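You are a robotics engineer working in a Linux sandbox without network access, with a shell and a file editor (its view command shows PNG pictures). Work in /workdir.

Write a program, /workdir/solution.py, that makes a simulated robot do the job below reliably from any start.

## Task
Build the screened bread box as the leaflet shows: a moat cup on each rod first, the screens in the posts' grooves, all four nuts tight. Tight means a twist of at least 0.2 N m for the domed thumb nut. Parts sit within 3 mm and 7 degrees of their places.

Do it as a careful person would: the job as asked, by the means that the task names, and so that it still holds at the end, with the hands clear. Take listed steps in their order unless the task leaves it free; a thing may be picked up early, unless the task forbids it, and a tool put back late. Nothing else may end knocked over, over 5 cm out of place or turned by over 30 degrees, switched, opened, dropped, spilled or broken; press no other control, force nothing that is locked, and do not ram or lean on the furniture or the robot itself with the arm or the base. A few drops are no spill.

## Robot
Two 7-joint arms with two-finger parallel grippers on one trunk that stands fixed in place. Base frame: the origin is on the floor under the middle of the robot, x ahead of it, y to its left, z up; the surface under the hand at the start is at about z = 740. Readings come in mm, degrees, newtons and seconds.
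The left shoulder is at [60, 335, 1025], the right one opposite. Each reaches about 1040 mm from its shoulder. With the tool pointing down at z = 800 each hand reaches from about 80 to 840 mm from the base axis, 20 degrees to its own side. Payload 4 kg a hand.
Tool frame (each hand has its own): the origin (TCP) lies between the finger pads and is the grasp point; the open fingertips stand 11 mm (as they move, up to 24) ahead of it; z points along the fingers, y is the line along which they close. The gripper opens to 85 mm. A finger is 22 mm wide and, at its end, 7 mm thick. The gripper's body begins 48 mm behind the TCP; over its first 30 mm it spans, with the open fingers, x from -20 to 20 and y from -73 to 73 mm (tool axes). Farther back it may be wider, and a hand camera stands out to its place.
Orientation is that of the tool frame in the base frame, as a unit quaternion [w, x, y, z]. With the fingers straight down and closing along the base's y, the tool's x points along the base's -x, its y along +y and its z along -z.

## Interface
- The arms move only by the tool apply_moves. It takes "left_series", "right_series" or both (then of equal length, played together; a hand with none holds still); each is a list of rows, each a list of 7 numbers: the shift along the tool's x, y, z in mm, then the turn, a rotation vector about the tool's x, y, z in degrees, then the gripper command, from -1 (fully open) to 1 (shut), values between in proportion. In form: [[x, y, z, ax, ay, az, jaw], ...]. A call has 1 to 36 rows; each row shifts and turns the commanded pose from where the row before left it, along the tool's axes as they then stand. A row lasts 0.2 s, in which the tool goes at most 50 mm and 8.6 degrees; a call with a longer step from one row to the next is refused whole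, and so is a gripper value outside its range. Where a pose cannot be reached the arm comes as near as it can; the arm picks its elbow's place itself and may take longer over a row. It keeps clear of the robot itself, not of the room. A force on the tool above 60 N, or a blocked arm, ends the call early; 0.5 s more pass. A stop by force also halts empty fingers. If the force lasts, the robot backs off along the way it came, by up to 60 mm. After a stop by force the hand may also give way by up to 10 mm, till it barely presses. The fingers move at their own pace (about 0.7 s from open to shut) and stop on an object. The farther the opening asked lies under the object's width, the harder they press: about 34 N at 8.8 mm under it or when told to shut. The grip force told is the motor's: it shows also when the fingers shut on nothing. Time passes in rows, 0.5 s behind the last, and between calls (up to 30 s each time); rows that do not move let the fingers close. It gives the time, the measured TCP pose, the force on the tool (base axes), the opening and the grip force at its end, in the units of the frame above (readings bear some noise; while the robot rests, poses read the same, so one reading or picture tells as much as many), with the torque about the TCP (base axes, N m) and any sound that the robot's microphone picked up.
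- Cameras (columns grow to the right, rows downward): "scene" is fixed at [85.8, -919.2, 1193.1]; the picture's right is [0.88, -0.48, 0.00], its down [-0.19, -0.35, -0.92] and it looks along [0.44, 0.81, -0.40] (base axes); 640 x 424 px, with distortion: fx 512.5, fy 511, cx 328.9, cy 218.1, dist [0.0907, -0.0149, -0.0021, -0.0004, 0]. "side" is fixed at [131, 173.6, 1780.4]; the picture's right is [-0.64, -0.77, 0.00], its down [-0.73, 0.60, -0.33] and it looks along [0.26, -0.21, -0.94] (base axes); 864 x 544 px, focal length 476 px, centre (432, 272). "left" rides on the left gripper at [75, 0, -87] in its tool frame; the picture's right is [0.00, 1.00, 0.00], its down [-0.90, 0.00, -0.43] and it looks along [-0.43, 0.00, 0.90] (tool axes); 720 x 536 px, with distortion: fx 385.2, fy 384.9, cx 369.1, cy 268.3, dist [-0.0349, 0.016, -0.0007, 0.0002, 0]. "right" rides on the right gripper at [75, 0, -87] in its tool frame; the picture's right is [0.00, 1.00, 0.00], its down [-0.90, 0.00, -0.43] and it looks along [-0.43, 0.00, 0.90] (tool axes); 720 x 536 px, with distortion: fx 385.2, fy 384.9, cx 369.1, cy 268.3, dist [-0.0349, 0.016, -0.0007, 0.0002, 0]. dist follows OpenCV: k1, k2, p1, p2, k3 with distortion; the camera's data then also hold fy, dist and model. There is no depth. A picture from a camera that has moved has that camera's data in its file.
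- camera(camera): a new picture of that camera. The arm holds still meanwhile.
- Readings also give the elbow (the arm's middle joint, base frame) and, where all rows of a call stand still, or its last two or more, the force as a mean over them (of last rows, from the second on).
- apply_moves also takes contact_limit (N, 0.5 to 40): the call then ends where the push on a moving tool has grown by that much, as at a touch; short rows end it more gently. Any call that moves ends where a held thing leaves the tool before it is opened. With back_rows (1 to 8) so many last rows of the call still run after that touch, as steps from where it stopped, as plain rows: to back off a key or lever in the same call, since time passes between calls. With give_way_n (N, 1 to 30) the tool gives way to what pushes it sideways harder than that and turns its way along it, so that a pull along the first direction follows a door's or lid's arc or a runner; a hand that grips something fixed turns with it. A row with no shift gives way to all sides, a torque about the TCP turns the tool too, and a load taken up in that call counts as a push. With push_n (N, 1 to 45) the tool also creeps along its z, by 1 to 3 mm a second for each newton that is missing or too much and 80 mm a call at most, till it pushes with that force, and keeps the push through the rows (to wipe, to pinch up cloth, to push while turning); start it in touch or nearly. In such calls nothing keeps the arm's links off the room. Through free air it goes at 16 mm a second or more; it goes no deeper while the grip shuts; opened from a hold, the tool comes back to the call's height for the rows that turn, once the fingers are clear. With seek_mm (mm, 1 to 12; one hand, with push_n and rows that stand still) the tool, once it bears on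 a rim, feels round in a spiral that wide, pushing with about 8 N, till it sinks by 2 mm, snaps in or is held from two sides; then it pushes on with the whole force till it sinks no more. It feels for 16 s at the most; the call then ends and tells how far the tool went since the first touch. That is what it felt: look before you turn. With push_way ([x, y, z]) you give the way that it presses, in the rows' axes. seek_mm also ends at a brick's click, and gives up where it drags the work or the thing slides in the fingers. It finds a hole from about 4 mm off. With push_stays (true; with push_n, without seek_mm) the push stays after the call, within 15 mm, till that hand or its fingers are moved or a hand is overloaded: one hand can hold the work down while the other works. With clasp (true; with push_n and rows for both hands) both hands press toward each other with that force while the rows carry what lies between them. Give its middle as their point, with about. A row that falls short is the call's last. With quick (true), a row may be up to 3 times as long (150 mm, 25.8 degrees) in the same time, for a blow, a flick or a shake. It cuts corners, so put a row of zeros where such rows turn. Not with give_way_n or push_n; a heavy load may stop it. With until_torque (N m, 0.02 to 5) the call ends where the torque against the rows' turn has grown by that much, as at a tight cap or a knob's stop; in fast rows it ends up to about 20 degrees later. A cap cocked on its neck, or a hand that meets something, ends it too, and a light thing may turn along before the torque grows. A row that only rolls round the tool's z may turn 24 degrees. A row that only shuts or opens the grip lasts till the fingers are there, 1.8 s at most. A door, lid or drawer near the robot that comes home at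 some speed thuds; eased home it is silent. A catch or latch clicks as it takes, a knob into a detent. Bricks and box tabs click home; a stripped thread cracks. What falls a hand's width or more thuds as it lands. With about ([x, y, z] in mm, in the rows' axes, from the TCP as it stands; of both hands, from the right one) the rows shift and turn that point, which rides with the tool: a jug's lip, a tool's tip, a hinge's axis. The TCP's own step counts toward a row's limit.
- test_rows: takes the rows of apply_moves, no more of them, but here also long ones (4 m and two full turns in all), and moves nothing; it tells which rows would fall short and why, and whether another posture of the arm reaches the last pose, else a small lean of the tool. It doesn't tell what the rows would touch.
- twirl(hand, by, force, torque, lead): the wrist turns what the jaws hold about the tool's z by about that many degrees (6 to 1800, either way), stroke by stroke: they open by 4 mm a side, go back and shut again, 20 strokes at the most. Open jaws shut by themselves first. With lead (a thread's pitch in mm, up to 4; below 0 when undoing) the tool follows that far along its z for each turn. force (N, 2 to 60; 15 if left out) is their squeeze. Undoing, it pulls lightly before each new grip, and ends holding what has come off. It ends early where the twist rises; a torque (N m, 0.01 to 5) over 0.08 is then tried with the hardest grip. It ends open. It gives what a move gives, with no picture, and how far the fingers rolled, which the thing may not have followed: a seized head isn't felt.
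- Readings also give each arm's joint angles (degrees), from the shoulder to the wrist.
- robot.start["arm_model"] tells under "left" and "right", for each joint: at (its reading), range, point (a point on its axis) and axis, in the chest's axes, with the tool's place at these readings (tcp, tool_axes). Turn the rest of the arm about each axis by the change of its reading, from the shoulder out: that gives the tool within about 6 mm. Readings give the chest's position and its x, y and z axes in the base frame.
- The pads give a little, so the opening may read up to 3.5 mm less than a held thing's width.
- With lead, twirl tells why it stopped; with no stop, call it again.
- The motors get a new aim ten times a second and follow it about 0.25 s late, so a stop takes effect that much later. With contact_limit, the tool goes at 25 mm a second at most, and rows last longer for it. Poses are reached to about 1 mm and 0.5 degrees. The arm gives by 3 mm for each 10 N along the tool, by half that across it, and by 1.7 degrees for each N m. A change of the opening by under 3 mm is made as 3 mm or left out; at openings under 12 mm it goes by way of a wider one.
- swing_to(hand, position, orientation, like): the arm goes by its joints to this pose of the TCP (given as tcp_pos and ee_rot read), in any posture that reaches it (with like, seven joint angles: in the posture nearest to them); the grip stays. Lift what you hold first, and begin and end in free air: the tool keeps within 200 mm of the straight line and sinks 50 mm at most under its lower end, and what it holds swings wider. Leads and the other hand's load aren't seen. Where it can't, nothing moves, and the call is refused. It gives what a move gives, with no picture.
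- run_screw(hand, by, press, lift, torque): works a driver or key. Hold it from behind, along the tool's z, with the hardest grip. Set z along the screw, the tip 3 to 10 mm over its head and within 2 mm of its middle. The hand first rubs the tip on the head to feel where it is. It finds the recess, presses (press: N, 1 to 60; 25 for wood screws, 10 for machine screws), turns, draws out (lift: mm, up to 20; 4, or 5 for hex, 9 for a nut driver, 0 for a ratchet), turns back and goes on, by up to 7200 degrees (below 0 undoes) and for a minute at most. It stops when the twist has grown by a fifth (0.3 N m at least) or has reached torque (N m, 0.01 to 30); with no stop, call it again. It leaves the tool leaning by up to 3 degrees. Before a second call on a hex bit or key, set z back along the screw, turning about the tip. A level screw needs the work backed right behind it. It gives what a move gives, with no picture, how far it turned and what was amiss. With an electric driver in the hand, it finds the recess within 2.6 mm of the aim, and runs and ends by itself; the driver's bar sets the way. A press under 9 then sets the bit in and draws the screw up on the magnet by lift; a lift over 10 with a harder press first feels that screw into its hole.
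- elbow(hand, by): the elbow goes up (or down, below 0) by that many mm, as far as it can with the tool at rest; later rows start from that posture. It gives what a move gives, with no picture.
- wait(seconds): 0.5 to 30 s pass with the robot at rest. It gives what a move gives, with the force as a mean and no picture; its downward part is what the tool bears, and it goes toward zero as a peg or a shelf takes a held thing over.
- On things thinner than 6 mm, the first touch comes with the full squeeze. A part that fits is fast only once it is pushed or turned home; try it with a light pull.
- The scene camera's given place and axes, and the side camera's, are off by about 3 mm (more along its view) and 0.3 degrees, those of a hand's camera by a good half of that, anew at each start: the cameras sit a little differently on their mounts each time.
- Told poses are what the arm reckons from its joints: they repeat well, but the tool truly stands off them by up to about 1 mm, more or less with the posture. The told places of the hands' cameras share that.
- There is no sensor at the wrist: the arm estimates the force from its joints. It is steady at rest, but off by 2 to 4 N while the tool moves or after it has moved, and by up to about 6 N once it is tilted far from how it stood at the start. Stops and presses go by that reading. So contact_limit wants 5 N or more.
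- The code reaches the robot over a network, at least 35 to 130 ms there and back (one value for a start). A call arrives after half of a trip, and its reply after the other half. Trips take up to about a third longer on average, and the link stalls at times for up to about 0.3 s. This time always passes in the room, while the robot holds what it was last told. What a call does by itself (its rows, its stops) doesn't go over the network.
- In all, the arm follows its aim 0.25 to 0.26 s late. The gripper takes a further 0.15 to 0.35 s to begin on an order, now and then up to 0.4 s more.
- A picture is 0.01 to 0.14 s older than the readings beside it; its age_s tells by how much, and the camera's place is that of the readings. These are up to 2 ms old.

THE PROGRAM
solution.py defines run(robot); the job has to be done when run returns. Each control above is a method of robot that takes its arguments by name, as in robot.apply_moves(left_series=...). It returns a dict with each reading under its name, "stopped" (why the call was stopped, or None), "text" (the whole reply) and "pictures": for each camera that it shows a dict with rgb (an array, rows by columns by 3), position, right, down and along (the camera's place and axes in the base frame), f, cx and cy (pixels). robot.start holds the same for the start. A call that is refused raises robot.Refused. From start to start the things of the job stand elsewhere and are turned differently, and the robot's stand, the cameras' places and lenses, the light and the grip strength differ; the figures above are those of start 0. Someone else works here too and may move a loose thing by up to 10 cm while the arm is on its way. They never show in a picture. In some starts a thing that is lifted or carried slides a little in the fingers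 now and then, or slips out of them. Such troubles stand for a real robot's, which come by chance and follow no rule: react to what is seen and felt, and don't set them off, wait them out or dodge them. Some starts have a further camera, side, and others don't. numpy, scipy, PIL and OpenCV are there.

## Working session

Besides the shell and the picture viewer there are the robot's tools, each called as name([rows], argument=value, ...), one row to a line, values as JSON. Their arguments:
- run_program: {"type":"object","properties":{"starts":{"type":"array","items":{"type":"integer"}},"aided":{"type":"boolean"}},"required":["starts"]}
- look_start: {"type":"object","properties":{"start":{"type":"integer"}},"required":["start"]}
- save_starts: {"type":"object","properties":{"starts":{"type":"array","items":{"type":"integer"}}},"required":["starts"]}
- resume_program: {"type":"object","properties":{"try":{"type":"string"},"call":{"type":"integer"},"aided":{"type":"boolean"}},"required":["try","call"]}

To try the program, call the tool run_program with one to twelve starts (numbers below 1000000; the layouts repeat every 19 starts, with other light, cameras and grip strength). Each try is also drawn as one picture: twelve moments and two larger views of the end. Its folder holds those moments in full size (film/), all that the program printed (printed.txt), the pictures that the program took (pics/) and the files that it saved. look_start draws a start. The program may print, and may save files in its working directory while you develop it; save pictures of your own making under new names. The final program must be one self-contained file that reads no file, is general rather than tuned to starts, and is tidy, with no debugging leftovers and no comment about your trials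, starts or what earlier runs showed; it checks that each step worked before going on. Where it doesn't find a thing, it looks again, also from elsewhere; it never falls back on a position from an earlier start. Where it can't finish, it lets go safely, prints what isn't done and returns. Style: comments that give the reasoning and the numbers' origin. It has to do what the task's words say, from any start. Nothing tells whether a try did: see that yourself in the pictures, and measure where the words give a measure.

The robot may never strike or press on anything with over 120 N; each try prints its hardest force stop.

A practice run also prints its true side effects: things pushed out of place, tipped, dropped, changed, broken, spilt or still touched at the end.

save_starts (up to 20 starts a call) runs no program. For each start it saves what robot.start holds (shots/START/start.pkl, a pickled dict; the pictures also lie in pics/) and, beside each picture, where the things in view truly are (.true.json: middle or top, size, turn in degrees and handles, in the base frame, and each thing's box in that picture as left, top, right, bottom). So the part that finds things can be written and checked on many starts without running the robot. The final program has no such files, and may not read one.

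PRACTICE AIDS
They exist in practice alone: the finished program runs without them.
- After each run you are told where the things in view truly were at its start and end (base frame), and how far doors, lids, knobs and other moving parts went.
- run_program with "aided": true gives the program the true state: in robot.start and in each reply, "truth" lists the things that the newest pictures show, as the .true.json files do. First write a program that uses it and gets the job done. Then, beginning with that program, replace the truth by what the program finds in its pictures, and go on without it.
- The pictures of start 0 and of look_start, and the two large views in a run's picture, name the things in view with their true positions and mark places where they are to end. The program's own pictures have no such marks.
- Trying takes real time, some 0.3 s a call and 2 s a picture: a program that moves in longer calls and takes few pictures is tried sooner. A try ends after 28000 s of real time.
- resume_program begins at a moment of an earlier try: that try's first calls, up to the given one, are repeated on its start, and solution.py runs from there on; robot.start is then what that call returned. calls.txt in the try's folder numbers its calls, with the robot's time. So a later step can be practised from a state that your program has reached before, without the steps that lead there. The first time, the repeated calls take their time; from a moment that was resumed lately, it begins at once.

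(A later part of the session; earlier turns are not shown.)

```bash
cd /workdir && cat src/e_steps.py src/f_plan.py
```

```text
# ------------------------------------------------------------------ the leaflet's steps

SHUT = 0.0
HIGH = TABLE + ROD_TIP + 55      # from this TCP height on, the fingers are well over the rods


class Grip:
    """A way to hold a part. take and leave are lists of (tool pose in the part's frame, opening):
    take leads from the pose for the close look to the shut fingers, and leave frees them from
    the part on its seat. The part is carried in the pose hold, and it is width thick there."""

    def __init__(self, hold, width, take, leave, cost=0.0):
        self.hold, self.width, self.take, self.leave, self.cost = hold, width, take, leave, cost


def pinch(hold, width, opening, rise, cost=0.0):
    """A grip from above: straight down onto the part, and straight up off it."""
    above = shift(z=rise) @ hold
    return Grip(hold, width, [(above, opening), (hold, opening), (hold, SHUT)],
                [(hold, opening), (above, opening)], cost)


def at_edge(edge, side, height, tilt, gap, depth):
    """A tool pose for a board's edge, with one finger over it and one under it. The lower pad
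    passes the edge at height, slopes down by tilt and reaches depth beyond the edge.
    edge is a frame on the lower edge whose x points into the board."""
    pad = edge @ shift(z=height) @ turn(Y, tilt)
    return pad @ frame((depth - fingertip(gap), 0, gap / 2), side * Y, X)


def board_grip(shape, bearing, side, thickness, leave):
    """A board lies on a riser only 22 mm high, and the hand is 146 mm across its fingers. So the
    hand comes in sloping by 30 degrees, and levels out as it raises the edge and shuts."""
    edge = turn(Z, bearing) @ shift(x=-(85 if bearing % 180 else 105))

    def poses(*rows):
        return [(at_edge(edge, side, height, tilt, max(opening, thickness), depth), opening)
                for height, tilt, opening, depth in rows]

    take = poses((60, 30, 36, -25), (-2, 30, 36, -15), (-2, 30, 36, 20), (12, 25, thickness + 19, 26),
                 (24, 19, thickness + 13, 26), (35, 12, thickness + 7, 26), (35, 12, SHUT, 26), (70, 0, SHUT, 26))
    return Grip(poses((0, 0, SHUT, 22))[0][0], thickness, take, poses(*leave))


class Step:
    """Parts of one shape: the height they wait at, their seats on the plinth, the height over
    the table where they meet the rods or grooves, and how far short of the seat they are let go."""

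    def __init__(self, shape, foot, seats, grips, entry=ROD_TIP, short=0.0, elevations=(25, 40, 55)):
        self.shape, self.foot, self.seats, self.grips = shape, TABLE + foot, seats, grips
        self.entry, self.short, self.elevations = entry - seats[0][2, 3], short, elevations
        self.spins = [turn(Z, angle) for angle in range(0, 360, shape.period or 15)]


def on_rods(height, yaws=(0, 0, 0, 0)):
    return [upright((*rod, height), yaw) for rod, yaw in zip(RODS, yaws)]


# The stack over the table: plinth 16, cup 32, floor 8, post 105, roof 8.
CUP_SEAT, FLOOR_SEAT, POST_SEAT, ROOF_SEAT, NUT_SEAT = np.cumsum([PLINTH_TOP, 32, 8, 105, 8])

# A rod comes up through the cup by 133 mm, so the hand leans out of its way and takes the hub
# with the corner of its fingertips.
CUPS = Step(CUP, 0, on_rods(CUP_SEAT), [pinch(shift(z=19) @ downward(0, 39) @ shift(-11, 0, -24), 16, 30, 45)])
# Level, the hand would reach the table before the floor board its seat: it slopes and opens, and
# the board sinks down the rods on the lower finger.
FLOOR_LEAVE = [(34, 0, 20, 22), (22, 11, 20, 22), (13, 17, 26, 22), (5, 23, 31, 22), (-4, 29, 36, 22),
               (-4, 29, 36, -20), (60, 29, 36, -50)]
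FLOORS = Step(FLOOR, 22, [shift(z=FLOOR_SEAT)],
              [board_grip(FLOOR, 0, side, 12.7, FLOOR_LEAVE) for side in (1, -1)], short=38, elevations=(45, 55))
POSTS = Step(POST, 0, on_rods(POST_SEAT, (180, 90, 0, -90)),
             [pinch(shift(z=97) @ downward(yaw, lean), 22, 36, 55, abs(lean) / 10)
              for yaw in (0, 90, 180, 270) for lean in (0, 15, 30, -15)])
SCREEN_GRIPS = [pinch(shift(z=104) @ downward(0, lean), 6, 20, 50, abs(lean) / 8) for lean in (0, 20, -20)]
LONG_SCREENS = Step(LONG_SCREEN, 6, [shift(0, y, POST_SEAT) for y in (70, -70)], SCREEN_GRIPS, ROOF_SEAT)
SHORT_SCREENS = Step(SHORT_SCREEN, 6, [upright((x, 0, POST_SEAT), 90) for x in (90, -90)], SCREEN_GRIPS, ROOF_SEAT)
SCREENS = LONG_SCREENS, SHORT_SCREENS
ROOF_LEAVE = [(9, 0, 16, 22), (9, 0, 16, -25), (70, 0, 16, -35)]
ROOFS = Step(ROOF, 22, [shift(z=ROOF_SEAT)],
             [board_grip(ROOF, bearing, side, 8, ROOF_LEAVE) for bearing in (0, 180) for side in (1, -1)], short=12, elevations=(45, 55))
# A nut slides onto its rod till it is 6 mm over the roof. The pads meet it 7 mm from their ends.
NUTS = Step(NUT, 0, on_rods(NUT_SEAT),
            [pinch(shift(z=11 + abs(lean) / 9) @ downward(0, lean) @ shift(z=-15), 26, 38, 50, abs(lean) / 8)
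             for lean in (0, 15, -15, 30, -30)], short=6)
LEAFLET = CUPS, FLOORS, POSTS, LONG_SCREENS, SHORT_SCREENS, ROOFS, NUTS


# ------------------------------------------------------------------ planning

def raised(pose, z):
    return at_height(pose, max(pose[2, 3], z))


def along(poses, mm, degrees):
    return [poses[0]] + [pose for a, b in zip(poses, poses[1:]) for pose in steps(a, b, mm, degrees)]


def arc(start, end, long_way):
    """Poses from start to end, turning the short way round or the long way."""
    change = difference(end, start)
    if long_way:
        change[3:] -= 360 * unit(change[3:])
    return [nudged(start, change * k / 6) for k in range(7)]


def room(route, obstacles):
    """The least gap of the hand along a route of (pose, opening). The fingers have to work close
    to things, so 5 mm are added to theirs, and the table (the first obstacle) is left out."""
    least = np.inf
    for (a, _), (b, opening) in zip(route, route[1:]):
        boxes = placed(along([a, b], 20, 15), hand_boxes(opening))
        least = min(least, clearance(boxes[:, :4], obstacles[1:], 20).min() + 5,
                    clearance(boxes[:, 4:], obstacles, 20).min())
    return least


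def strain(arm, poses):
    """A quick guess at how awkward poses are: by how far the wrist, 310 mm behind the TCP, is out
    of its easy range from the shoulder or over on the other arm's side, and by how far the hand
    points back at the shoulder."""
    poses = np.array(poses)
    wrist = poses[:, :3, 3] - 310 * poses[:, :3, 2]
    reach, across = wrist - arm.chain.points[1], np.maximum(30 - arm.side * wrist[:, 1], 0)
    distance = np.linalg.norm(reach, axis=1)
    backward = -(unit(reach) * poses[:, :3, 2]).sum(1)
    return (np.maximum(abs(distance - 540) - 130, 0) / 6 + across / 25 + np.maximum(backward - 0.3, 0) * 30).max()


def swing_room(arm, start, end, obstacles):
    joints = np.linspace(start, end, int(abs(end - start).max() / 6) + 2)
    hand = placed(arm.chain.forward(joints)[0], hand_boxes(arm.opening))
    return min(clearance(hand, obstacles).min(), clearance(arm.chain.links(joints), obstacles).min())


def posture_for(arm, poses, obstacles, starts=None):
    """The posture at the first pose from which the arm gets through all the poses best, and the
    degrees that it then has to spare. Without given starts it has to be open to a swing from home."""
    joints = arm.chain.postures(poses[0]) if starts is None else starts
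    if not len(joints):
        return None, -np.inf
    trace, ease = arm.chain.follow(joints, along(poses, 40, 8))
    for k in np.argsort(-np.minimum(ease, 30) + abs(joints - arm.joints).max(1) / 40)[:5]:
        if ease[k] > 0 and clearance(arm.chain.links(trace[::2, k]), obstacles).min() > 10 \
                and (starts is not None or swing_room(arm, HOME, joints[k], obstacles) > 10):
            return joints[k], ease[k]
    return None, -np.inf


class Way:
    """How one part gets to one seat."""

    def __init__(self, step, arm, grip, part, spin, seat, seat_spin):
        self.step, self.arm, self.grip, self.part, self.spin = step, arm, grip, part, spin
        self.seat, self.seat_spin = seat, seat_spin
        self.joints, self.long_way = None, False


def taking(grip, part_pose):
    """The route that takes a part and lifts it till it is 20 mm over the rods."""
    route = [(part_pose @ pose, opening) for pose, opening in grip.take]
    lifted = at_height(part_pose, TABLE + ROD_TIP + 20) @ grip.hold
    return [(raised(route[0][0], HIGH), route[0][1]), *route, (lifted, grip.width)]


def leaving(grip, seat_pose):
    route = [(seat_pose @ pose, opening) for pose, opening in grip.leave]
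    return [*route, (raised(route[-1][0], HIGH), route[-1][1])]


def placing(step, grip, seat_pose):
    heights = TABLE + ROD_TIP + 20, seat_pose[2, 3] + step.short
    return [(at_height(seat_pose, z) @ grip.hold, grip.width) for z in heights] + leaving(grip, seat_pose)


def plan(step, arms, parts, seats, plinth, obstacles):
    """The best way for one of the parts to one of the seats. obstacles(part) leaves that part out."""
    def options(things, route_for):
        for thing, spin in itertools.product(things, step.spins):
            route, around = route_for(thing, spin)
            poses = [pose for pose, _ in route]
            costs = {arm: strain(arm, poses) for arm in arms}
            gap = room(route, around) if min(costs.values()) < 25 else 0
            if gap > 3:
                yield thing, spin, poses, {arm: cost + 10 - min(gap, 15) / 1.5 for arm, cost in costs.items()}

    around = {part: obstacles(part) for part in parts}
    around[None] = around[parts[0]] if len(parts) == 1 else obstacles(None)
    ranked = []
    for grip in step.grips:
        takes = list(options(parts, lambda part, spin: (taking(grip, part.pose @ spin), around[part])))
        places = takes and list(options(seats, lambda seat, spin: (
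            placing(step, grip, plinth.pose @ step.seats[seat] @ spin), around[None])))
        for (part, spin, take, take_cost), (seat, seat_spin, place, place_cost) in itertools.product(takes, places):
            angle = abs(wrap(yaw_of(place[0]) - yaw_of(take[-1])))
            for arm, long_way in itertools.product(arms, {False, angle > 110}):
                cost = grip.cost + take_cost[arm] + place_cost[arm] + (360 - angle if long_way else angle) / 40
                ranked.append((cost, (arm, grip, part, spin, seat, seat_spin), long_way, take, place))
    ranked.sort(key=lambda entry: entry[0])

    known = {}

    def reachable(arm, poses):
        if (arm, id(poses)) not in known:
            joints = arm.chain.postures(poses[0])
            known[arm, id(poses)] = clearance(placed(poses, BODY), arm.other.parked).min() > 0 \
                and len(joints) and arm.chain.follow(joints, along(poses, 40, 8))[1].max() > 3
        return known[arm, id(poses)]

    best, best_worth, failures = None, -np.inf, collections.Counter()
    for cost, choice, long_way, take, place in ranked:
        arm, grip, part = choice[:3]
        keys = (arm, id(take)), (arm, id(place))
        if 5 - cost < best_worth or failures.total() > 400:
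            break
        # Few tries with each take and each place leave time for quite other ways.
        if max(failures[key] for key in keys) >= 3 or not (reachable(arm, take) and reachable(arm, place)):
            continue
        failures.update(keys)
        carry = arc(take[-1], place[0], long_way)
        if room([(pose, grip.width) for pose in carry], around[part]) < 8:
            continue
        joints, ease = posture_for(arm, take + carry + place, np.concatenate([around[part], arm.other.parked]))
        worth = min(ease, 15) / 3 - cost
        if ease > 3 and worth > best_worth:
            best, best_worth = Way(step, *choice), worth
            best.joints, best.long_way, best.ease = joints, long_way, ease
    return best


def twirling(nut_pose, yaw):
    """The route of a hand that comes straight down on a nut, and the strokes that it makes there."""
    hold = upright(nut_pose[:3, 3], yaw) @ NUTS.grips[0].hold
    strokes = [hold @ turn(Z, angle) for angle in (0, 60, 125, 60, 0)]
    return [(pose, 40) for pose in (raised(hold, HIGH + 20), *strokes)]


def plan_twirl(arms, nut, obstacles):
    """The arm, its posture and the bearing of its hand for tightening a nut."""
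    ranked = []
    for yaw in range(0, 360, 20):
        route = twirling(nut.pose, yaw)
        poses, gap = [pose for pose, _ in route], room(route, obstacles)
        if gap > 3:
            ranked += [(strain(arm, poses) - min(gap, 15) / 1.5, arm, yaw, poses) for arm in arms]
    found = []
    for cost, arm, yaw, poses in sorted(ranked, key=lambda entry: entry[0])[:24]:
        joints, ease = posture_for(arm, poses, np.concatenate([obstacles, arm.other.parked]))
        if ease > 2 and clearance(placed(poses, BODY), arm.other.parked).min() > 0:
            found.append((min(ease, 20) / 2 - cost, (arm, joints, yaw)))
    if not found:
        raise Trouble('no hand gets straight over a nut')
    return max(found, key=lambda entry: entry[0])[1]


def viewpoint(helper, points, blind, elevations, screening, obstacles):
    """A posture from which the helper's camera sees the points well, and sees them across the
    directions blind, along which the working hand's own camera tells little."""
    middle, ranked = points.mean(0), []
    size = np.linalg.norm(points - middle, axis=1).max()
    for bearing, elevation, extra in itertools.product(range(0, 360, 15), elevations, (0, 70)):
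        # The camera looks 25.5 degrees off the tool. The points go 10 degrees off the picture's
        # middle, away from the fingers.
        tool = downward(bearing, 90 - elevation - 15.5)
        sight = turn(Z, bearing)[:3, :3] @ (np.cos(np.radians(elevation)), 0, -np.sin(np.radians(elevation)))
        eye = middle - sight * (190 + size + extra)
        tool = shift(*eye) @ tool @ shift(*-CAMERA[:3, 3])
        cost = strain(helper, [tool])
        if cost < 16 and clearance(placed([tool], hand_boxes(FULL_OPENING)), obstacles)[0] > 30:
            shown = 1 - hidden(eye, points, screening).mean()
            ranked.append((shown * np.prod(1 - (blind @ sight) ** 2) - extra / 500 - cost / 50, tool))
    for _, tool in sorted(ranked, key=lambda entry: -entry[0])[:25]:
        joints, _ = posture_for(helper, [tool], obstacles)
        if joints is not None:
            return joints
    return None
```

```bash
cd /workdir && cat src/g_job.py
```

```text
# ------------------------------------------------------------------ the job

TABLE_BOX = box((190, 1000), (-1400, 700), (TABLE - 40, TABLE - 3))
# Camera places (x, y, z) and the tool's bearing and lean for a look over the left half of the
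# table; those for the right half are their mirror images.
SURVEY = [(340, 330, 1150, 0, -10), (360, 60, 1150, 0, -10), (450, 20, 1120, 80, 0),
          (560, 60, 1160, 170, -25), (560, 330, 1160, 180, -25), (500, 400, 1120, 260, 0)]
WORK_AREA = (500, 0), (280, 600)         # its middle, and how far it reaches from there
HOVER = 5                                # a part is lined up this far over where it may catch


def play(shape, shift_spread, turn_spread):
    """A spread in all directions; a round thing has no turn about its axis to be seen."""
    return np.array([shift_spread] * 3 + [turn_spread] * 2 + [turn_spread if shape.period else 0.01])


def offset(thing, target):
    """The farthest that any of a thing's edges lies off its place, sideways."""
    points = thing.shape.edges[:, 0]
    return np.linalg.norm((moved(thing.pose, points) - moved(target, points))[:, :2], axis=1).max()


class Job:
    def __init__(self, robot):
        state = dict(robot.start)
        self.arms = left, right = [Arm(robot, name, state) for name in ('left', 'right')]
        left.other, right.other = right, left
        self.fixtures, self.plinth, self.things = [TABLE_BOX, TRUNK, NECK], None, []
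        self.seated = {step: {} for step in LEAFLET}     # step: {number of the seat: part}

    def built(self):
        return [self.plinth] + [thing for thing in self.things if thing.carrier is self.plinth]

    def loose(self, shape=None):
        return [thing for thing in self.things
                if thing.carrier is None and thing is not self.plinth and shape in (None, thing.shape)]

    def obstacles(self, without=None):
        return np.concatenate([self.fixtures, solid(thing for thing in self.things if thing is not without)])

    # -------------------------------------------------------------- getting about

    def swing_room(self, arm, joints):
        return swing_room(arm, arm.joints, joints, np.concatenate([self.obstacles(), arm.other.boxes()]))

    def park(self, arm):
        if abs(arm.joints - HOME).max() < 8:
            return
        for _ in range(3):
            if self.swing_room(arm, HOME) > 10:
                break
            arm.move(shift(-15, 20 * arm.side, 40) @ arm.aim)
        arm.swing(HOME)

    def travel(self, arm, joints):
        """Takes one arm to a posture, and the other one out of its way."""
        if self.swing_room(arm.other, HOME) < 10:
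            self.park(arm)
        self.park(arm.other)
        if self.swing_room(arm, joints) < 10:
            self.park(arm)
        arm.swing(joints)

    def draw_in(self):
        """Lifts both hands over everything on the table, and parks them."""
        for arm in self.arms:
            x, y, z = arm.aim[:3, 3]
            drawn = shift(min(480 - x, 0), arm.side * max(200 - arm.side * y, 0), max(1080 - z, 0))
            arm.move(raised(arm.aim, 1030), drawn @ arm.aim)
        for arm in self.arms:
            self.park(arm)

    # -------------------------------------------------------------- looking

    def look_around(self):
        shots = []
        for arm in self.arms:
            tools = [shift(x, arm.side * y, z) @ downward(arm.side * yaw, lean) @ shift(*-CAMERA[:3, 3])
                     for x, y, z, yaw, lean in SURVEY]
            joints, _ = posture_for(arm, tools, self.obstacles())
            if joints is None:
                raise Trouble(f'the {arm.name} arm finds no way to look over the table')
            self.travel(arm, joints)
            for tool in tools:
                arm.move(tool)
                shots.append(arm.look())
        return shots

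    def survey(self):
        """Finds the plinth and all the parts that are not on it yet."""
        shots, first = self.look_around(), self.plinth is None
        if first:
            found = find(PLINTH, TABLE, shots, [], *WORK_AREA)
            if not found:
                raise Trouble('the plinth is not to be seen')
            self.plinth = found[0]
            if abs(wrap(yaw_of(self.plinth.pose) + 135)) > 90:    # its front is to face the robot
                self.plinth.link = Link(self.plinth.pose @ turn(Z, 180), resting(PLINTH))
        else:
            relocate(self.plinth.link, self.built(), shots, [], np.array([6, 6, 0.1, 0.01, 0.01, 2]))
            settle(self.plinth, 5)
        self.things = self.built()
        # The big things come first: they tell how the cameras sit, and they hide small ones.
        for group, blurs in ((FLOORS, ROOFS), (4, 2.5, 1.5, 1)), ((LONG_SCREENS, SHORT_SCREENS, POSTS, CUPS, NUTS), (1.5, 1)):
            for step in group:
                missing = len(step.seats) - len(self.seated[step])
                if missing:
                    self.things += find(step.shape, step.foot, shots, self.things, *WORK_AREA, missing)
            fit(self.things, shots, blurs=blurs)
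        for thing in [self.plinth] + self.loose():
            settle(thing, 0.5)
        for arm in self.arms:
            arm.mount = Link(arm.mount.pose, np.divide(MOUNT_SPREAD, 6))
        if first:
            self.fixtures += stands(shots, self.plinth)
            for board in self.loose(FLOOR) + self.loose(ROOF):      # the riser under it
                self.fixtures.append(placed(at_height(board.pose, TABLE), [box(66, 60, (0, 20))])[0])
            screens = self.loose(LONG_SCREEN) + self.loose(SHORT_SCREEN)
            if screens:                                             # the rack they stand in
                x, y, _ = np.mean([screen.pose[:3, 3] for screen in screens], 0)
                self.fixtures.append(placed(upright((x, y, TABLE), yaw_of(screens[0].pose)), [box(57, 71, (0, 45))])[0])
        note('survey', self, shots)

    def check_loose(self, part, shot):
        """Measures a part from close by; it and its neighbours have to be where they were."""
        before = part.pose
        ranked = []
        for quarter in range(4 if part.shape is POST else 1):
            part.link.pose = before @ turn(Z, 90 * quarter)
            search(part.link, [part], [shot], self.things, np.array([2, 2, 0.1, 0.01, 0.01, resting(part.shape)[5] / 3]))
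            seen = sightings([part], [shot], self.things, 3)
            ranked.append((top_evidence(seen), agreement(seen), part.link.pose))
        _, match, part.link.pose = max(ranked, key=lambda entry: entry[0])
        settle(part, 2)
        seen = fit(self.things, [shot])
        note('close', self, [shot], part, ranked=[round(r[0], 2) for r in ranked], near=[(s.thing.shape.name[:4], s.count, round(agreement([s]), 2)) for s in seen])
        if match < 0.27:
            raise Trouble(f'the {part.shape.name} is not where it was')
        return abs(wrap(yaw_of(part.pose) - yaw_of(before))) < 20

    def measure(self, part, eyes, with_box=True):
        """Measures a part against what is built so far, with the cameras of the arms in eyes."""
        shots, built = [arm.look() for arm in eyes], self.built() if with_box else []
        if with_box:         # the plinth is loose, and any touch may have nudged it
            relocate(self.plinth.link, built, shots, self.things, np.array([2.5, 2.5, 0.1, 0.01, 0.01, 1.2]))
            for shot in shots:
                search(shot.links[0], built, [shot], self.things, np.array(TOOL_SPREAD))
            settle(self.plinth, 1.5)
        relocate(part.link, [part], shots, self.things, play(part.shape, 2, 2))
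        part.link.expected = part.link.pose
        seen = fit(list(dict.fromkeys([part, *built])), shots, self.things, (2, 1.2, 0.8))
        settle(self.plinth, 0.5)
        match = agreement([each for each in seen if each.thing is part])
        note('measure', self, shots, part, match=[(s.count, round(agreement([s]), 2)) for s in seen if s.thing is part],
             built=[round(agreement([s for s in seen if s.thing is not part and s.shot is shot]), 2) for shot in shots])
        if match < 0.22:
            raise Trouble(f'the {part.shape.name} is not to be seen where it should be')

    def watch(self, way):
        """Brings the free hand's camera to where it sees the part go in. Returns the arms that look."""
        arm, part, seat = way.arm, way.part, self.target(way, 0)
        route = placing(way.step, way.grip, seat)
        poses = along([arm.aim] + [pose for pose, _ in route], 40, 20)
        trace, _ = arm.chain.follow(arm.joints[None], poses)
        obstacles = np.concatenate([self.obstacles(), *placed(poses, hand_boxes(40)), *arm.chain.links(trace[:, 0])])
        hover = self.target(way, way.step.entry + HOVER)
        edges, base = part.shape.edges[::7, 0], moved(self.plinth.pose, PLINTH.edges[::9, 0])
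        screening = np.concatenate([solid(self.built()[1:]), arm.boxes(), placed(seat @ way.grip.hold, hand_boxes(20))])
        points = np.concatenate([moved(hover, edges), moved(seat, edges)])
        if way.step in (FLOORS, ROOFS):      # a board hides the plinth from above
            points = np.concatenate([moved(hover @ shift(z=part.shape.height), edges), base])
            screening = np.concatenate([screening, placed(hover, part.shape.boxes)])
        blind = unit(part.pose[None, :3, 3] - (arm.aim @ CAMERA)[:3, 3])
        if way.step in SCREENS:              # the working hand sees a screen edge on
            blind = np.array([seat[:3, 0], seat[:3, 0]])
        joints = viewpoint(arm.other, points, blind, way.step.elevations, screening, obstacles)
        if joints is None:
            note('no viewpoint')
            return [arm]
        arm.other.swing(joints)
        return [arm, arm.other]

    # -------------------------------------------------------------- one part

    def take(self, way):
        """Returns whether the part is in the hand; it is not if the close look upsets the plan."""
        arm, part, grip = way.arm, way.part, way.grip
        self.travel(arm, way.joints)
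        pose, opening = taking(grip, part.pose @ way.spin)[1]
        arm.go(pose, opening=opening)
        if not self.check_loose(part, arm.look()):
            arm.go(raised(arm.aim, HIGH))
            return False
        *route, (lifted, _) = [(arm.aim_for(pose), opening) for pose, opening in taking(grip, part.pose @ way.spin)[1:]]
        for pose, opening in route:
            if opening == SHUT and arm.opening != SHUT:
                arm.grip(SHUT)
            arm.go(pose, opening=opening, mm=8, degrees=2, contact_limit=10)
        if abs(arm.width - grip.width + 0.5) > 3:
            raise Trouble(f'the fingers shut to {arm.width} mm on the {part.shape.name}')
        part.carrier, part.link = arm, Link(inv(grip.hold), play(part.shape, 3, 3))
        arm.go(shift(z=min(45, lifted[2, 3] - arm.aim[2, 3])) @ arm.aim, mm=12)
        arm.go(lifted, mm=25)
        return True

    def carry(self, way):
        arm = way.arm
        self.measure(way.part, [arm], with_box=False)
        over = placing(way.step, way.grip, self.plinth.pose @ way.step.seats[way.seat] @ way.seat_spin)[0][0]
        arm.go(*arc(arm.aim, over, way.long_way), mm=30)

    def target(self, way, height):
        """Where the part belongs while it is height over its seat."""
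        seat = way.step.seats[way.seat]
        pose = self.plinth.pose @ seat @ way.seat_spin
        if way.step in SCREENS:
            # Posts have play on their rods, so the grooves are taken as they were measured.
            grooves = [moved(post.pose, np.array(groove)) for post in self.seated[POSTS].values()
                       for groove in ((8, 0, 105), (0, 8, 105))]
            a, b = (min(grooves, key=lambda groove: np.linalg.norm(groove - moved(pose, np.array([end, 0, 105]))))
                    for end in np.array([-1, 1]) * way.step.shape.patch[1])
            pose = frame((a + b) / 2 - 105 * Z, b - a, Z)
        if not way.part.shape.period:
            pose = frame(pose[:3, 3], way.part.pose[:3, 0], Z)
        return shift(z=height) @ pose

    def height(self, way):
        return way.part.pose[2, 3] - self.target(way, 0)[2, 3]

    def aim_at(self, way, height, change=np.eye(4)):
        return way.arm.aim_for(self.target(way, height) @ change @ inv(way.part.link.pose))

    def line_up(self, way, eyes):
        height = way.step.entry + HOVER
        for _ in range(3):
            goal = self.aim_at(way, height)
            way.arm.go(raised(way.arm.aim, goal[2, 3] + 3), shift(z=3) @ goal, goal, mm=6, degrees=2)
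            self.measure(way.part, eyes)
            note('line', miss=difference(way.part.pose, self.target(way, height)).round(2), offset=round(offset(way.part, self.target(way, height)), 2))
            if offset(way.part, self.target(way, height)) < 1.1:
                break

    def enter(self, way, eyes):
        """Feels the part onto its rods or into its grooves. A rod is thinner for its last 12 mm,
        and the holes have about 0.8 mm of play where it widens."""
        step, arm = way.step, way.arm
        past = max(step.entry - 18, step.short - 1)
        self.measure(way.part, eyes)
        for attempt in range(8):
            self.line_up(way, eyes)
            # A steady error in the measurement would spoil all tries alike, so later ones go round it.
            aside = shift(*0.8 * (attempt > 1) * turn(Z, 137 * attempt)[:3, 0])
            goal = aside @ self.aim_at(way, past)
            stopped = arm.move(at_height(goal, arm.aim[2, 3] - 3), goal, mm=2.5, contact_limit=6)
            self.measure(way.part, eyes)
            note('down', height=round(self.height(way), 1), stopped=stopped and stopped[:50], force=arm.state[arm.name + '_force'])
            if self.height(way) > past + 3 and step in (CUPS, POSTS, NUTS):
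                arm.feel()
                self.measure(way.part, eyes)
                note('down', felt=round(self.height(way), 1), text=arm.state['text'][:200].replace('\n', ' '))
            if self.height(way) < past + 3:
                return
        raise Trouble(f'the {step.shape.name} does not go in')

    def slide(self, way, eyes):
        """Lowers a part that rods or grooves now guide."""
        step, arm = way.step, way.arm
        for attempt in range(6):
            if self.height(way) < step.short + 1.3:
                break
            change = np.eye(4)
            if step is POSTS:
                # The floor board's rim passes 0.5 mm from the post's two outer faces, so its foot
                # is swung inward by 2 mm as it goes by there; later tries vary that.
                inward = turn(Z, 45 + 30 * (0, 1, -1)[attempt % 3])[:3, 0]
                change = shift(*inward * (2 + attempt / 5)) @ turn(np.cross(inward, Z), 0.9)
            if self.height(way) > step.short + 20:
                arm.move(self.aim_at(way, step.short + 15), mm=4, contact_limit=12)
            stopped = arm.move(self.aim_at(way, step.short + 8, change), self.aim_at(way, step.short - 1, change),
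                               mm=2.5, degrees=0.5, contact_limit=8 + attempt)
            self.measure(way.part, eyes)
            note('down', slid=round(self.height(way), 1), stopped=stopped and stopped[:50], force=arm.state[arm.name + '_force'])
        if self.height(way) > step.short + 1.3:
            raise Trouble(f'the {step.shape.name} catches {self.height(way):.0f} mm over its seat')
        if step is POSTS:        # back out toward the rim, which leaves the screens the most room
            arm.move(self.aim_at(way, 0.5, shift(-0.3, -0.3)))

    def tighten(self, seat):
        nut = self.seated[NUTS][seat]
        arm, joints, yaw = plan_twirl(self.arms, nut, self.obstacles(nut))
        note('way', what='twirl', arm=arm.name, seat=seat, yaw=yaw)
        self.travel(arm, joints)
        for _ in range(8):
            arm.go(raised(arm.aim, HIGH))
            arm.go(shift(z=45) @ twirling(nut.pose, yaw)[1][0], opening=38)
            self.measure(nut, [arm])
            arm.go(arm.aim_for(twirling(nut.pose, yaw)[1][0]), mm=6, contact_limit=10)
            stopped = arm.twirl(840, 0.3)
            note('stroke', stopped=stopped, text=arm.state['text'].replace('\n', ' ')[-150:], rolled=arm.state.get('fingers rolled'))
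            if stopped:
                break
        arm.go(raised(arm.aim, HIGH))
        self.measure(nut, [arm])
        note('nut', height=round(nut.pose[2, 3] - TABLE - NUT_SEAT, 1))

    def seat(self, way):
        """From now on the part counts as sitting on the plinth."""
        part, pose = way.part, inv(self.plinth.pose) @ way.part.pose
        part.carrier, part.link = self.plinth, Link(pose, play(part.shape, 0.7, 1))

    def let_go(self, way, eyes):
        arm, part, grip = way.arm, way.part, way.grip
        seat = self.target(way, way.step.short * (way.step is NUTS))
        nominal = at_height(self.plinth.pose @ way.step.seats[way.seat] @ way.seat_spin, seat[2, 3])
        slipped = shift(*(arm.link.pose - nominal @ grip.hold)[:2, 3])
        route = [(arm.aim_for(slipped @ pose), opening) for pose, opening in leaving(grip, nominal)]
        arm.grip(route[0][1])
        self.seat(way)
        for pose, opening in route[1:-1]:
            arm.go(pose, opening=opening, mm=8, degrees=2, contact_limit=12)
        arm.go(route[-1][0])
        part.link.pose = inv(self.plinth.pose) @ seat
        self.measure(part, eyes)
        miss = difference(part.pose, seat)
        note('seated', miss=miss.round(1))
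        if np.linalg.norm(miss[:3]) > 3 or np.linalg.norm(miss[3:]) > 7:
            raise Trouble(f'the {part.shape.name} does not sit right')
        self.seated[way.step][way.seat] = part

    def fit_part(self, step):
        parts = self.loose(step.shape)
        if not parts:
            raise Trouble(f'no {step.shape.name} is to be seen')
        seats = [seat for seat in range(len(step.seats)) if seat not in self.seated[step]]
        way = plan(step, self.arms, parts, seats, self.plinth, self.obstacles)
        if way is None:
            raise Trouble(f'there is no way for a {step.shape.name} to its seat')
        note('way', what=step.shape.name, arm=way.arm.name, at=way.part.pose[:3, 3].round(), seat=way.seat, grip=step.grips.index(way.grip), ease=round(way.ease))
        if self.take(way):
            self.carry(way)
            eyes = self.watch(way)
            self.enter(way, eyes)
            self.slide(way, eyes)
            self.let_go(way, eyes)


def run(robot):
    job = Job(robot)
    try:
        job.draw_in()
        job.survey()
        for step in LEAFLET:
            while len(job.seated[step]) < len(step.seats):
                job.fit_part(step)
        for seat in 0, 2, 1, 3:
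            job.tighten(seat)
        job.draw_in()
    except Trouble as trouble:
        print(trouble)
```

```bash
cd /workdir && cat rec.py dev.py mock.py brief.sh mk.sh why.py; ls; ls runs 2>/dev/null | tail -30
```

```text
# ---- development recorder (not part of the final program) ----
import pickle as _pk, time as _tm, traceback as _tb
np.set_printoptions(suppress=True,linewidth=200,precision=2)
_KIND={'bread box plinth':PLINTH,'rimmed floor board':FLOOR,'green roof board':ROOF,'moat cup':CUP,'grooved post':POST,'long fly screen':LONG_SCREEN,'short fly screen':SHORT_SCREEN,'domed thumb nut':NUT}
_R=None; _NOTES=[]; _SNAP=[]
class _Rec:
    def __init__(s,r):
        s._r=r; s.start=r.start; s.Refused=r.Refused; s.log=[('start',{},s._slim(r.start))]; s.clock=0; s.npic=0
    def _slim(s,d):
        d=dict(d); d['pictures']={c:{k:v for k,v in p.items() if k!='rgb'} for c,p in d.get('pictures',{}).items()}; return d
    def __getattr__(s,n):
        f=getattr(s._r,n)
        def g(*a,**k):
            try: r=f(*a,**k)
            except s.Refused as e:
                s.log.append((n,k,{'refused':str(e)})); note('refused',n=n,why=str(e)[:100]); raise
            s.log.append((n,k,s._slim(r))); s.clock=r.get('clock',s.clock); s.npic+=n=='camera'
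            if r.get('stopped') and 'as much as was asked' not in r['stopped']: note('STOP',why=r['stopped'][:150])
            return r
        return g
def _true(shots_n,thing):
    best=None
    for n,k,r in _R.log[-shots_n:]:
        for t in r.get('truth',[]):
            if _KIND.get(t['name']) is thing.shape:
                d=np.array(t['centre'])-moved(thing.pose,np.array([0,0,thing.shape.height/2]))
                if best is None or np.linalg.norm(d)<np.linalg.norm(best[0]): best=d,t
    return best
def note(tag,job=None,shots=(),part=None,**k):
    txt=' '.join(f'{a}={b}' for a,b in k.items()).replace('np.float64','').replace('np.float32','')
    if part is not None:
        txt+=f' at={part.pose[:3,3].round(1)} tilt={tilt_of(part.pose):.1f}'
        t,p=_true(len(shots),part),_true(len(shots),job.plinth)
        if t: txt+=f' true-est={t[0][:2].round(1)} foot={t[1]["foot_top_z"][0]}'
        if p: txt+=f' plinth={p[0][:2].round(1)}'
    elif tag=='survey':
        txt+=' '.join(f"{t.shape.name[:5]}({t.pose[0,3]:.0f},{t.pose[1,3]:.0f},{yaw_of(t.pose):.0f})" for t in job.things)
    if job is not None:
        _SNAP.append(dict(tag=tag,call=len(_R.log)-1,pic=_R.npic,part=job.things.index(part) if part in job.things else None,
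            things=[(t.shape.name,t.pose,getattr(t.carrier,'name',t.carrier and 'plinth')) for t in job.things],fixtures=job.fixtures,
            cams=[s.pose for s in shots],mounts=[a.mount.pose for a in job.arms],tools=[a.link.pose for a in job.arms]))
    _NOTES.append(f'{len(_R.log)-1:4d} p{_R.npic} t{_R.clock:.0f} c{_tm.process_time():.0f} {tag} {txt}')
_run=run
def run(robot):
    global _R
    _R=r=_Rec(robot)
    try: _run(r)
    except Exception: _NOTES.append(_tb.format_exc()); print(_tb.format_exc()[-300:])
    finally:
        _pk.dump(r.log,open('log.pkl','wb')); _pk.dump(_SNAP,open('snap.pkl','wb')); open('notes.txt','w').write('\n'.join(_NOTES)+'\n')
import glob,pickle,json,time,sys,os
def note(*a,**k): pass
for _f in sorted(glob.glob('/workdir/src/*.py')): exec(compile(open(_f).read(),_f,'exec'))
np.set_printoptions(suppress=True,linewidth=170,precision=2)
KIND={'bread box plinth':PLINTH,'rimmed floor board':FLOOR,'green roof board':ROOF,'moat cup':CUP,'grooved post':POST,'long fly screen':LONG_SCREEN,'short fly screen':SHORT_SCREEN,'domed thumb nut':NUT}
class Fake:
    class Refused(Exception): pass
    def camera(s,camera): return s.reply
def replay(run,model_from=None):
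    """yields (index, arms, shot, truth) for each camera call of a logged run"""
    d=f'/workdir/runs/{run}'; L=pickle.load(open(d+'/log.pkl','rb'))
    st=dict(L[0][2])
    if 'arm_model' not in st: st['arm_model']=pickle.load(open('/workdir/shots/0/start.pkl','rb'))['arm_model']
    fk=Fake(); arms={n:Arm(fk,n,st) for n in('left','right')}
    arms['left'].other,arms['right'].other=arms['right'],arms['left']
    files={c:[f for f in sorted(glob.glob(f'{d}/pics/*_{c}.png'),key=lambda f:int(f.split('/')[-1].split('_')[0])) if '/000_' not in f] for c in arms}
    for i,(n,k,r) in enumerate(L):
        if n=='camera':
            c=k['camera']
            if c not in arms: continue
            f=files[c].pop(0); p=dict(r['pictures'][c]); p['rgb']=cv2.imread(f)[:,:,::-1].copy()
            fk.reply={'pictures':{c:p}}; sh=arms[c].look(); sh.file=f; sh.arm=arms[c]; sh.i=i
            yield i,arms,sh,r.get('truth',[])
        elif 'refused' not in r and i:
            st.update(r)
            for c,a in arms.items():
                if k.get('hand')==c or c+'_series' in k: a.link=Link(a.pose,TOOL_SPREAD)
def true_things(truths):
    T=[]
    for t in truths:
        sh=KIND[t['name']]; p=np.array([*t['centre'][:2],t['foot_top_z'][0]])
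        if any(o.shape is sh and np.linalg.norm(o.pose[:3,3]-p)<12 for o in T): continue
        th=Thing(sh,upright(p,t['yaw']),[20,20,.3,.1,.1,10 if sh.period else .01]); th.true=th.pose; T.append(th)
    return T
def draw(shot,seen,scale=2,box_=None):
    im=cv2.resize(shot.rgb[:,:,::-1],None,fx=scale,fy=scale,interpolation=cv2.INTER_CUBIC)
    for s in seen:
        if s.shot is not shot: continue
        m=s.pull(np.zeros(1),1.0)[0]
        for p,w in zip(s.pixels,m):
            cv2.circle(im,tuple(np.round(((p+.5)*scale-.5)*8).astype(int).tolist()),8,(0,255,0) if w>.4 else (0,0,255),-1,cv2.LINE_AA,3)
    if box_ is not None:
        x0,y0,x1,y1=[int(v*scale) for v in box_]; im=im[max(y0,0):y1,max(x0,0):x1]
    return im
def draw_boxes(shot,boxes,im,scale=2,col=(255,0,255)):
    for b in boxes:
        for ax in range(3):
            o=[a for a in range(3) if a!=ax]
            for s1 in(1,-1):
                for s2 in(1,-1):
                    P=b[0]+s1*b[1+o[0]]*b[4,o[0]]+s2*b[1+o[1]]*b[4,o[1]]+np.linspace(-1,1,12)[:,None]*b[1+ax]*b[4,ax]
                    px,ok=shot.project(P)
                    for j in range(11):
                        if ok[j] and ok[j+1]: cv2.line(im,tuple((px[j]*scale).astype(int).tolist()),tuple((px[j+1]*scale).astype(int).tolist()),col,1,cv2.LINE_AA)
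    return im
SURVEYS=[r.split('/')[-1] for r in sorted(glob.glob('/workdir/runs/01[89]_*'))]
def survey_data(run):
    R=list(replay(run)); return R[0][1],[r[2] for r in R],true_things([t for r in R for t in r[3]])
SH={s.name:s for s in KIND.values()}
class Re:
    """rebuilds the job of a logged run just after (after=True) or before a note at a call number"""
    def __init__(s,run,call,after=True,tag=None):
        d=f'/workdir/runs/{run}'; L=s.L=pickle.load(open(d+'/log.pkl','rb')); S=pickle.load(open(d+'/snap.pkl','rb'))
        k=[i for i,x in enumerate(S) if x['call']==call and tag in(None,x['tag'])][0]; now=S[k]; sn=now if after else S[k-1]
        fk=Fake(); fk.start=dict(L[0][2]); job=s.job=Job(fk); st=job.arms[0].state; arms={a.name:a for a in job.arms}
        for a,m in zip(job.arms,sn['mounts']): a.mount=Link(m,np.divide(MOUNT_SPREAD,6))
        job.fixtures=sn['fixtures']; job.things=[]
        for j,(n,p,c) in enumerate(sn['things']):
            t=Thing(SH[n],p,resting(SH[n])); job.things.append(t)
            if n=='plinth': job.plinth=t
            elif c=='plinth': t.carrier=job.plinth; t.link=Link(inv(job.plinth.pose)@p,play(t.shape,.7,1))
            if now['things'][j][2] in arms:
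                c=now['things'][j][2]; t.carrier=arms[c]; src=sn if sn['things'][j][2]==c else now
                t.link=Link(inv(src['tools'][c=='right'])@src['things'][j][1],play(t.shape,3,3))
        s.part=job.things[now['part']] if now['part'] is not None else None
        files={c:[f for f in sorted(glob.glob(f'{d}/pics/*_{c}.png'),key=lambda f:int(f.split('/')[-1].split('_')[0])) if '/000_' not in f] for c in arms}
        pics=[]; n=len(now['cams'])
        for i,(nm,kw,r) in enumerate(L[:call+1]):
            if nm=='camera': pics.append((kw['camera'],r,files[kw['camera']].pop(0)))
            elif i and 'refused' not in r: st.update(r)
        for a in job.arms: a.aim=a.pose; a.link=Link(a.pose,TOOL_SPREAD)
        s.shots=[]; s.truth=[]; s.pics=pics[-n:]; s.fk=fk
        for c,r,f in s.pics: s.shots.append(s.look(c)); s.truth+=r.get('truth',[])
        s.eyes=[arms[c] for c,_,_ in s.pics]
        if after:
            for a,p in zip(job.arms,sn['tools']): a.link.pose=p
    def look(s,name):
        c,r,f=[p for p in s.pics if p[0]==name][0]
        p=dict(r['pictures'][c]); p['rgb']=cv2.imread(f)[:,:,::-1].copy(); s.fk.reply={'pictures':{c:p}}
        sh=Arm.look([a for a in s.job.arms if a.name==c][0]); sh.file=f; return sh
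    def live(s):
        for a in s.job.arms: a.look=(lambda n:lambda:s.last.append(s.look(n)) or s.last[-1])(a.name)
        s.last=[]
    def show(s,out='v1.png',scale=1.3,shots=None,raw=False):
        shots=shots or s.shots; seen=sightings(s.job.things,shots,[],3)
        im=np.hstack([draw(x,[] if raw else seen,scale) for x in shots]); cv2.imwrite(out,im); return seen
"""kinematic mock: perfect vision, no contacts; reports planning failures, joint limits and near misses"""
import dev
from t import *
VERB=os.environ.get('V')
class Mock:
    class Refused(Exception): pass
    def __init__(s,n):
        from lib_dev import start
        s.start=start(n); s.st=dict(s.start); s.time=0; s.job=None; s.warn=[]; s.what=''; s.part=None
        s.A={k:Arm(None,k,s.st) for k in('left','right')}; s.cmd={k:a.pose for k,a in s.A.items()}
        for k,a in s.A.items(): s.set(k,a.joints); s.cmd[k]=a.pose
        s.start=dict(s.st)
    def set(s,k,q):
        P=s.A[k].chain.forward(q[None])[0][0]; x,y,z,w=Rotation.from_matrix(P[:3,:3]).as_quat()
        s.st.update({k+'_joint angles':q.tolist(),k+'_tcp_pos':P[:3,3].tolist(),k+'_ee_rot':[w,x,y,z]})
    def reply(s,stopped=None): return dict(s.st,stopped=stopped)
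    def check(s,k,Q,kind):
        j=s.job
        if j is None or j.plinth is None: return
        a=[a for a in j.arms if a.name==k][0]; Q=np.array(Q); P=a.chain.forward(Q)[0]
        ob=np.concatenate([j.fixtures,solid(t for t in j.things if t.carrier not in j.arms and (t is not s.part or kind=='swing'))])
        H=placed(P,hand_boxes(s.st[k+'_width']))
        g=min(clearance(H[:,4:],ob).min(),clearance(a.chain.links(Q),ob).min())
        o=min(clearance(H,a.other.boxes()).min(),clearance(a.chain.links(Q),a.other.boxes()).min())
        e=a.chain.ease(Q).min()
        if g<(8 if kind=='swing' else 2) or o<10 or e<2: s.warn.append(f'[{s.what} {k[0]} {kind} gap{g:.0f} arm{o:.0f} ease{e:.0f}]')
    def apply_moves(s,**kw):
        k='left' if 'left_series' in kw else 'right'; rows=kw[k+'_series']; a=s.A[k]; q=a.joints[None]; Q=[]
        assert 0<len(rows)<=36
        for r in rows:
            assert np.linalg.norm(r[:3])<=50 and np.linalg.norm(r[3:6])<=8.6 and abs(r[6])<=1,r
            s.cmd[k]=s.cmd[k]@nudged(np.eye(4),np.array(r[:6]))
            for _ in range(4): q,m=a.chain.toward(q,s.cmd[k]); q=np.clip(q,*a.chain.range.T)
            Q.append(q[0]); s.time+=max(.2,np.linalg.norm(r[:3])/25*('contact_limit' in kw))
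        w=(1-rows[-1][6])*42.5
        s.st[k+'_width']=max(w,s.thick) if w<1 else w
        s.set(k,q[0]); s.time+=.7; s.check(k,Q,'move')
        if 'until_torque' in kw: return s.reply('torque line')
        return s.reply()
    def twirl(s,hand,**k):
        s.time+=200; s.st['text']=''; return s.reply('twist')
    def swing_to(s,hand,position,orientation,like):
        q0=s.A[hand].joints; s.check(hand,np.linspace(q0,like,30),'swing')
        s.set(hand,np.array(like)); s.cmd[hand]=s.A[hand].pose; s.time+=7; return s.reply()
def play_(n):
    r=Mock(n); job=Job(r); r.job=job; r.thick=0; out=[]
    def note(tag,*a,**k):
        if VERB: print(tag,k)
        if tag=='way':
            r.what=f"{k['what'][:5]}{k['seat']}"; out.append(f"{r.what}:{k['arm'][0]}{k.get('ease','')}")
        if tag=='no viewpoint': out.append('(blind)')
    dev.note=note
    def survey():
        job.look_around()
        if job.plinth is None:
            arms,T,pl,fixed=world(n); job.things=T; job.plinth=pl; job.fixtures=fixed
            if abs(wrap(yaw_of(pl.pose)+135))>90: pl.link=Link(pl.pose@turn(Z,180),[1]*6)
            S=dev.EXTRA.get(n,[])
            job.things+=[Thing(NUT,upright((*p,740),0),[1]*6) for p in S]
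    job.survey=survey; job.check_loose=lambda *a:True
    def measure(part,eyes,**k):
        r.time+=.3*len(eyes)
    job.measure=measure
    for a in job.arms: a.look=lambda:None
    take=job.take
    def take_(way): r.thick=way.grip.width; r.part=way.part; return take(way)
    job.take=take_
    job.draw_in(); job.survey()
    for step in LEAFLET:
        while len(job.seated[step])<len(step.seats):
            try: job.fit_part(step)
            except Trouble as t:
                out.append(f'!!{t}'); parts=[p for p in job.things if p.shape is step.shape and p.carrier is not job.plinth]
                seat=[k for k in range(len(step.seats)) if k not in job.seated[step]][0]
                p=parts[0] if parts else Thing(step.shape,np.eye(4),[1]*6)
                p.carrier=job.plinth; p.link=Link(step.seats[seat],[1]*6); job.seated[step][seat]=p
                for a in job.arms: r.set(a.name,HOME); r.cmd[a.name]=r.A[a.name].pose; a.state.update(r.st); a.aim=a.pose; a.link=Link(a.pose,TOOL_SPREAD)
    for seat in 0,2,1,3:
        try: r.part=job.seated[NUTS][seat]; job.tighten(seat)
        except Trouble as t: out.append(f'!!{t}')
    job.draw_in()
    print(n,f't={r.time:.0f}',*out,*r.warn,flush=True)
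dev.EXTRA=pickle.load(open('nuts.pkl','rb'))
if __name__=='__main__':
    for n in map(int,sys.argv[1:]): play_(n)
#!/bin/sh
# brief.sh run [pattern]
grep -E "${2:- (way|down|seated|STOP|refused|stroke|nut|no viewpoint|trouble) }" runs/$1/notes.txt | awk '{ $2=""; $4=""; print }' | sed -e 's/stopped=stopped in row \([0-9]*\) ([a-z]* hand): the force on the[a-z ]*/row\1 /' -e 's/  */ /g' -e 's/stopped=None//' | cut -c1-${W:-130}
cat src/*.py "$@" rec.py > solution.py
"""why.py step layouts: explains the planner's options for one step with the earlier steps built"""
from t import *
from why2 import explain
import dev
step=getattr(dev,sys.argv[1]); EX=pickle.load(open('nuts.pkl','rb'))
for n in map(int,sys.argv[2:]):
    arms,T,pl,fixed=world(n); T+=[Thing(NUT,upright((*p,740),0),[1]*6) for p in EX.get(n,[])]
    for st in LEAFLET[:LEAFLET.index(step)]:
        for p,seat in zip([t for t in T if t.shape is st.shape],st.seats): p.carrier=pl; p.link=Link(seat,[1]*6)
    print('layout',n,pl.pose[:2,3],round(yaw_of(pl.pose)))
    explain(step,arms,[t for t in T if t.shape is step.shape][:int(os.environ.get('N',4))],eval(os.environ.get('S','range(len(step.seats))')),pl,lambda part:np.concatenate([fixed,solid(t for t in T if t is not part)]),float(os.environ.get('G',-3)))
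base.py
brief.sh
calib.py
crop.py
dev.py
exp
fits.pkl
kin_test.py
layouts.png
lib_dev.py
maps.py
mk.sh
mock.py
mont.py
nutfit.py
nuts.pkl
nuts.py
o1.txt
o2.txt
pics
postchk.py
rec.py
redo.py
runs
shots
show.py
solution.py
src
start0
t.py
t2.py
track.py
track2.py
truths.txt
v1.png
v2.png
why.py
why2.py
xkin.py
xstart.py
018_start30
019_start23
019_start31
019_start33
019_start34
019_start35
019_start36
019_start37
020_start0
021_start0
021_start1
021_start2
022_start0
022_start1
023_start0
023_start1
023_start11
023_start2
023_start5
023_start6
024_start0
024_start1
024_start2
024_start6
025_start0
025_start1
025_start2
025_start3
025_start6
025_start9
```

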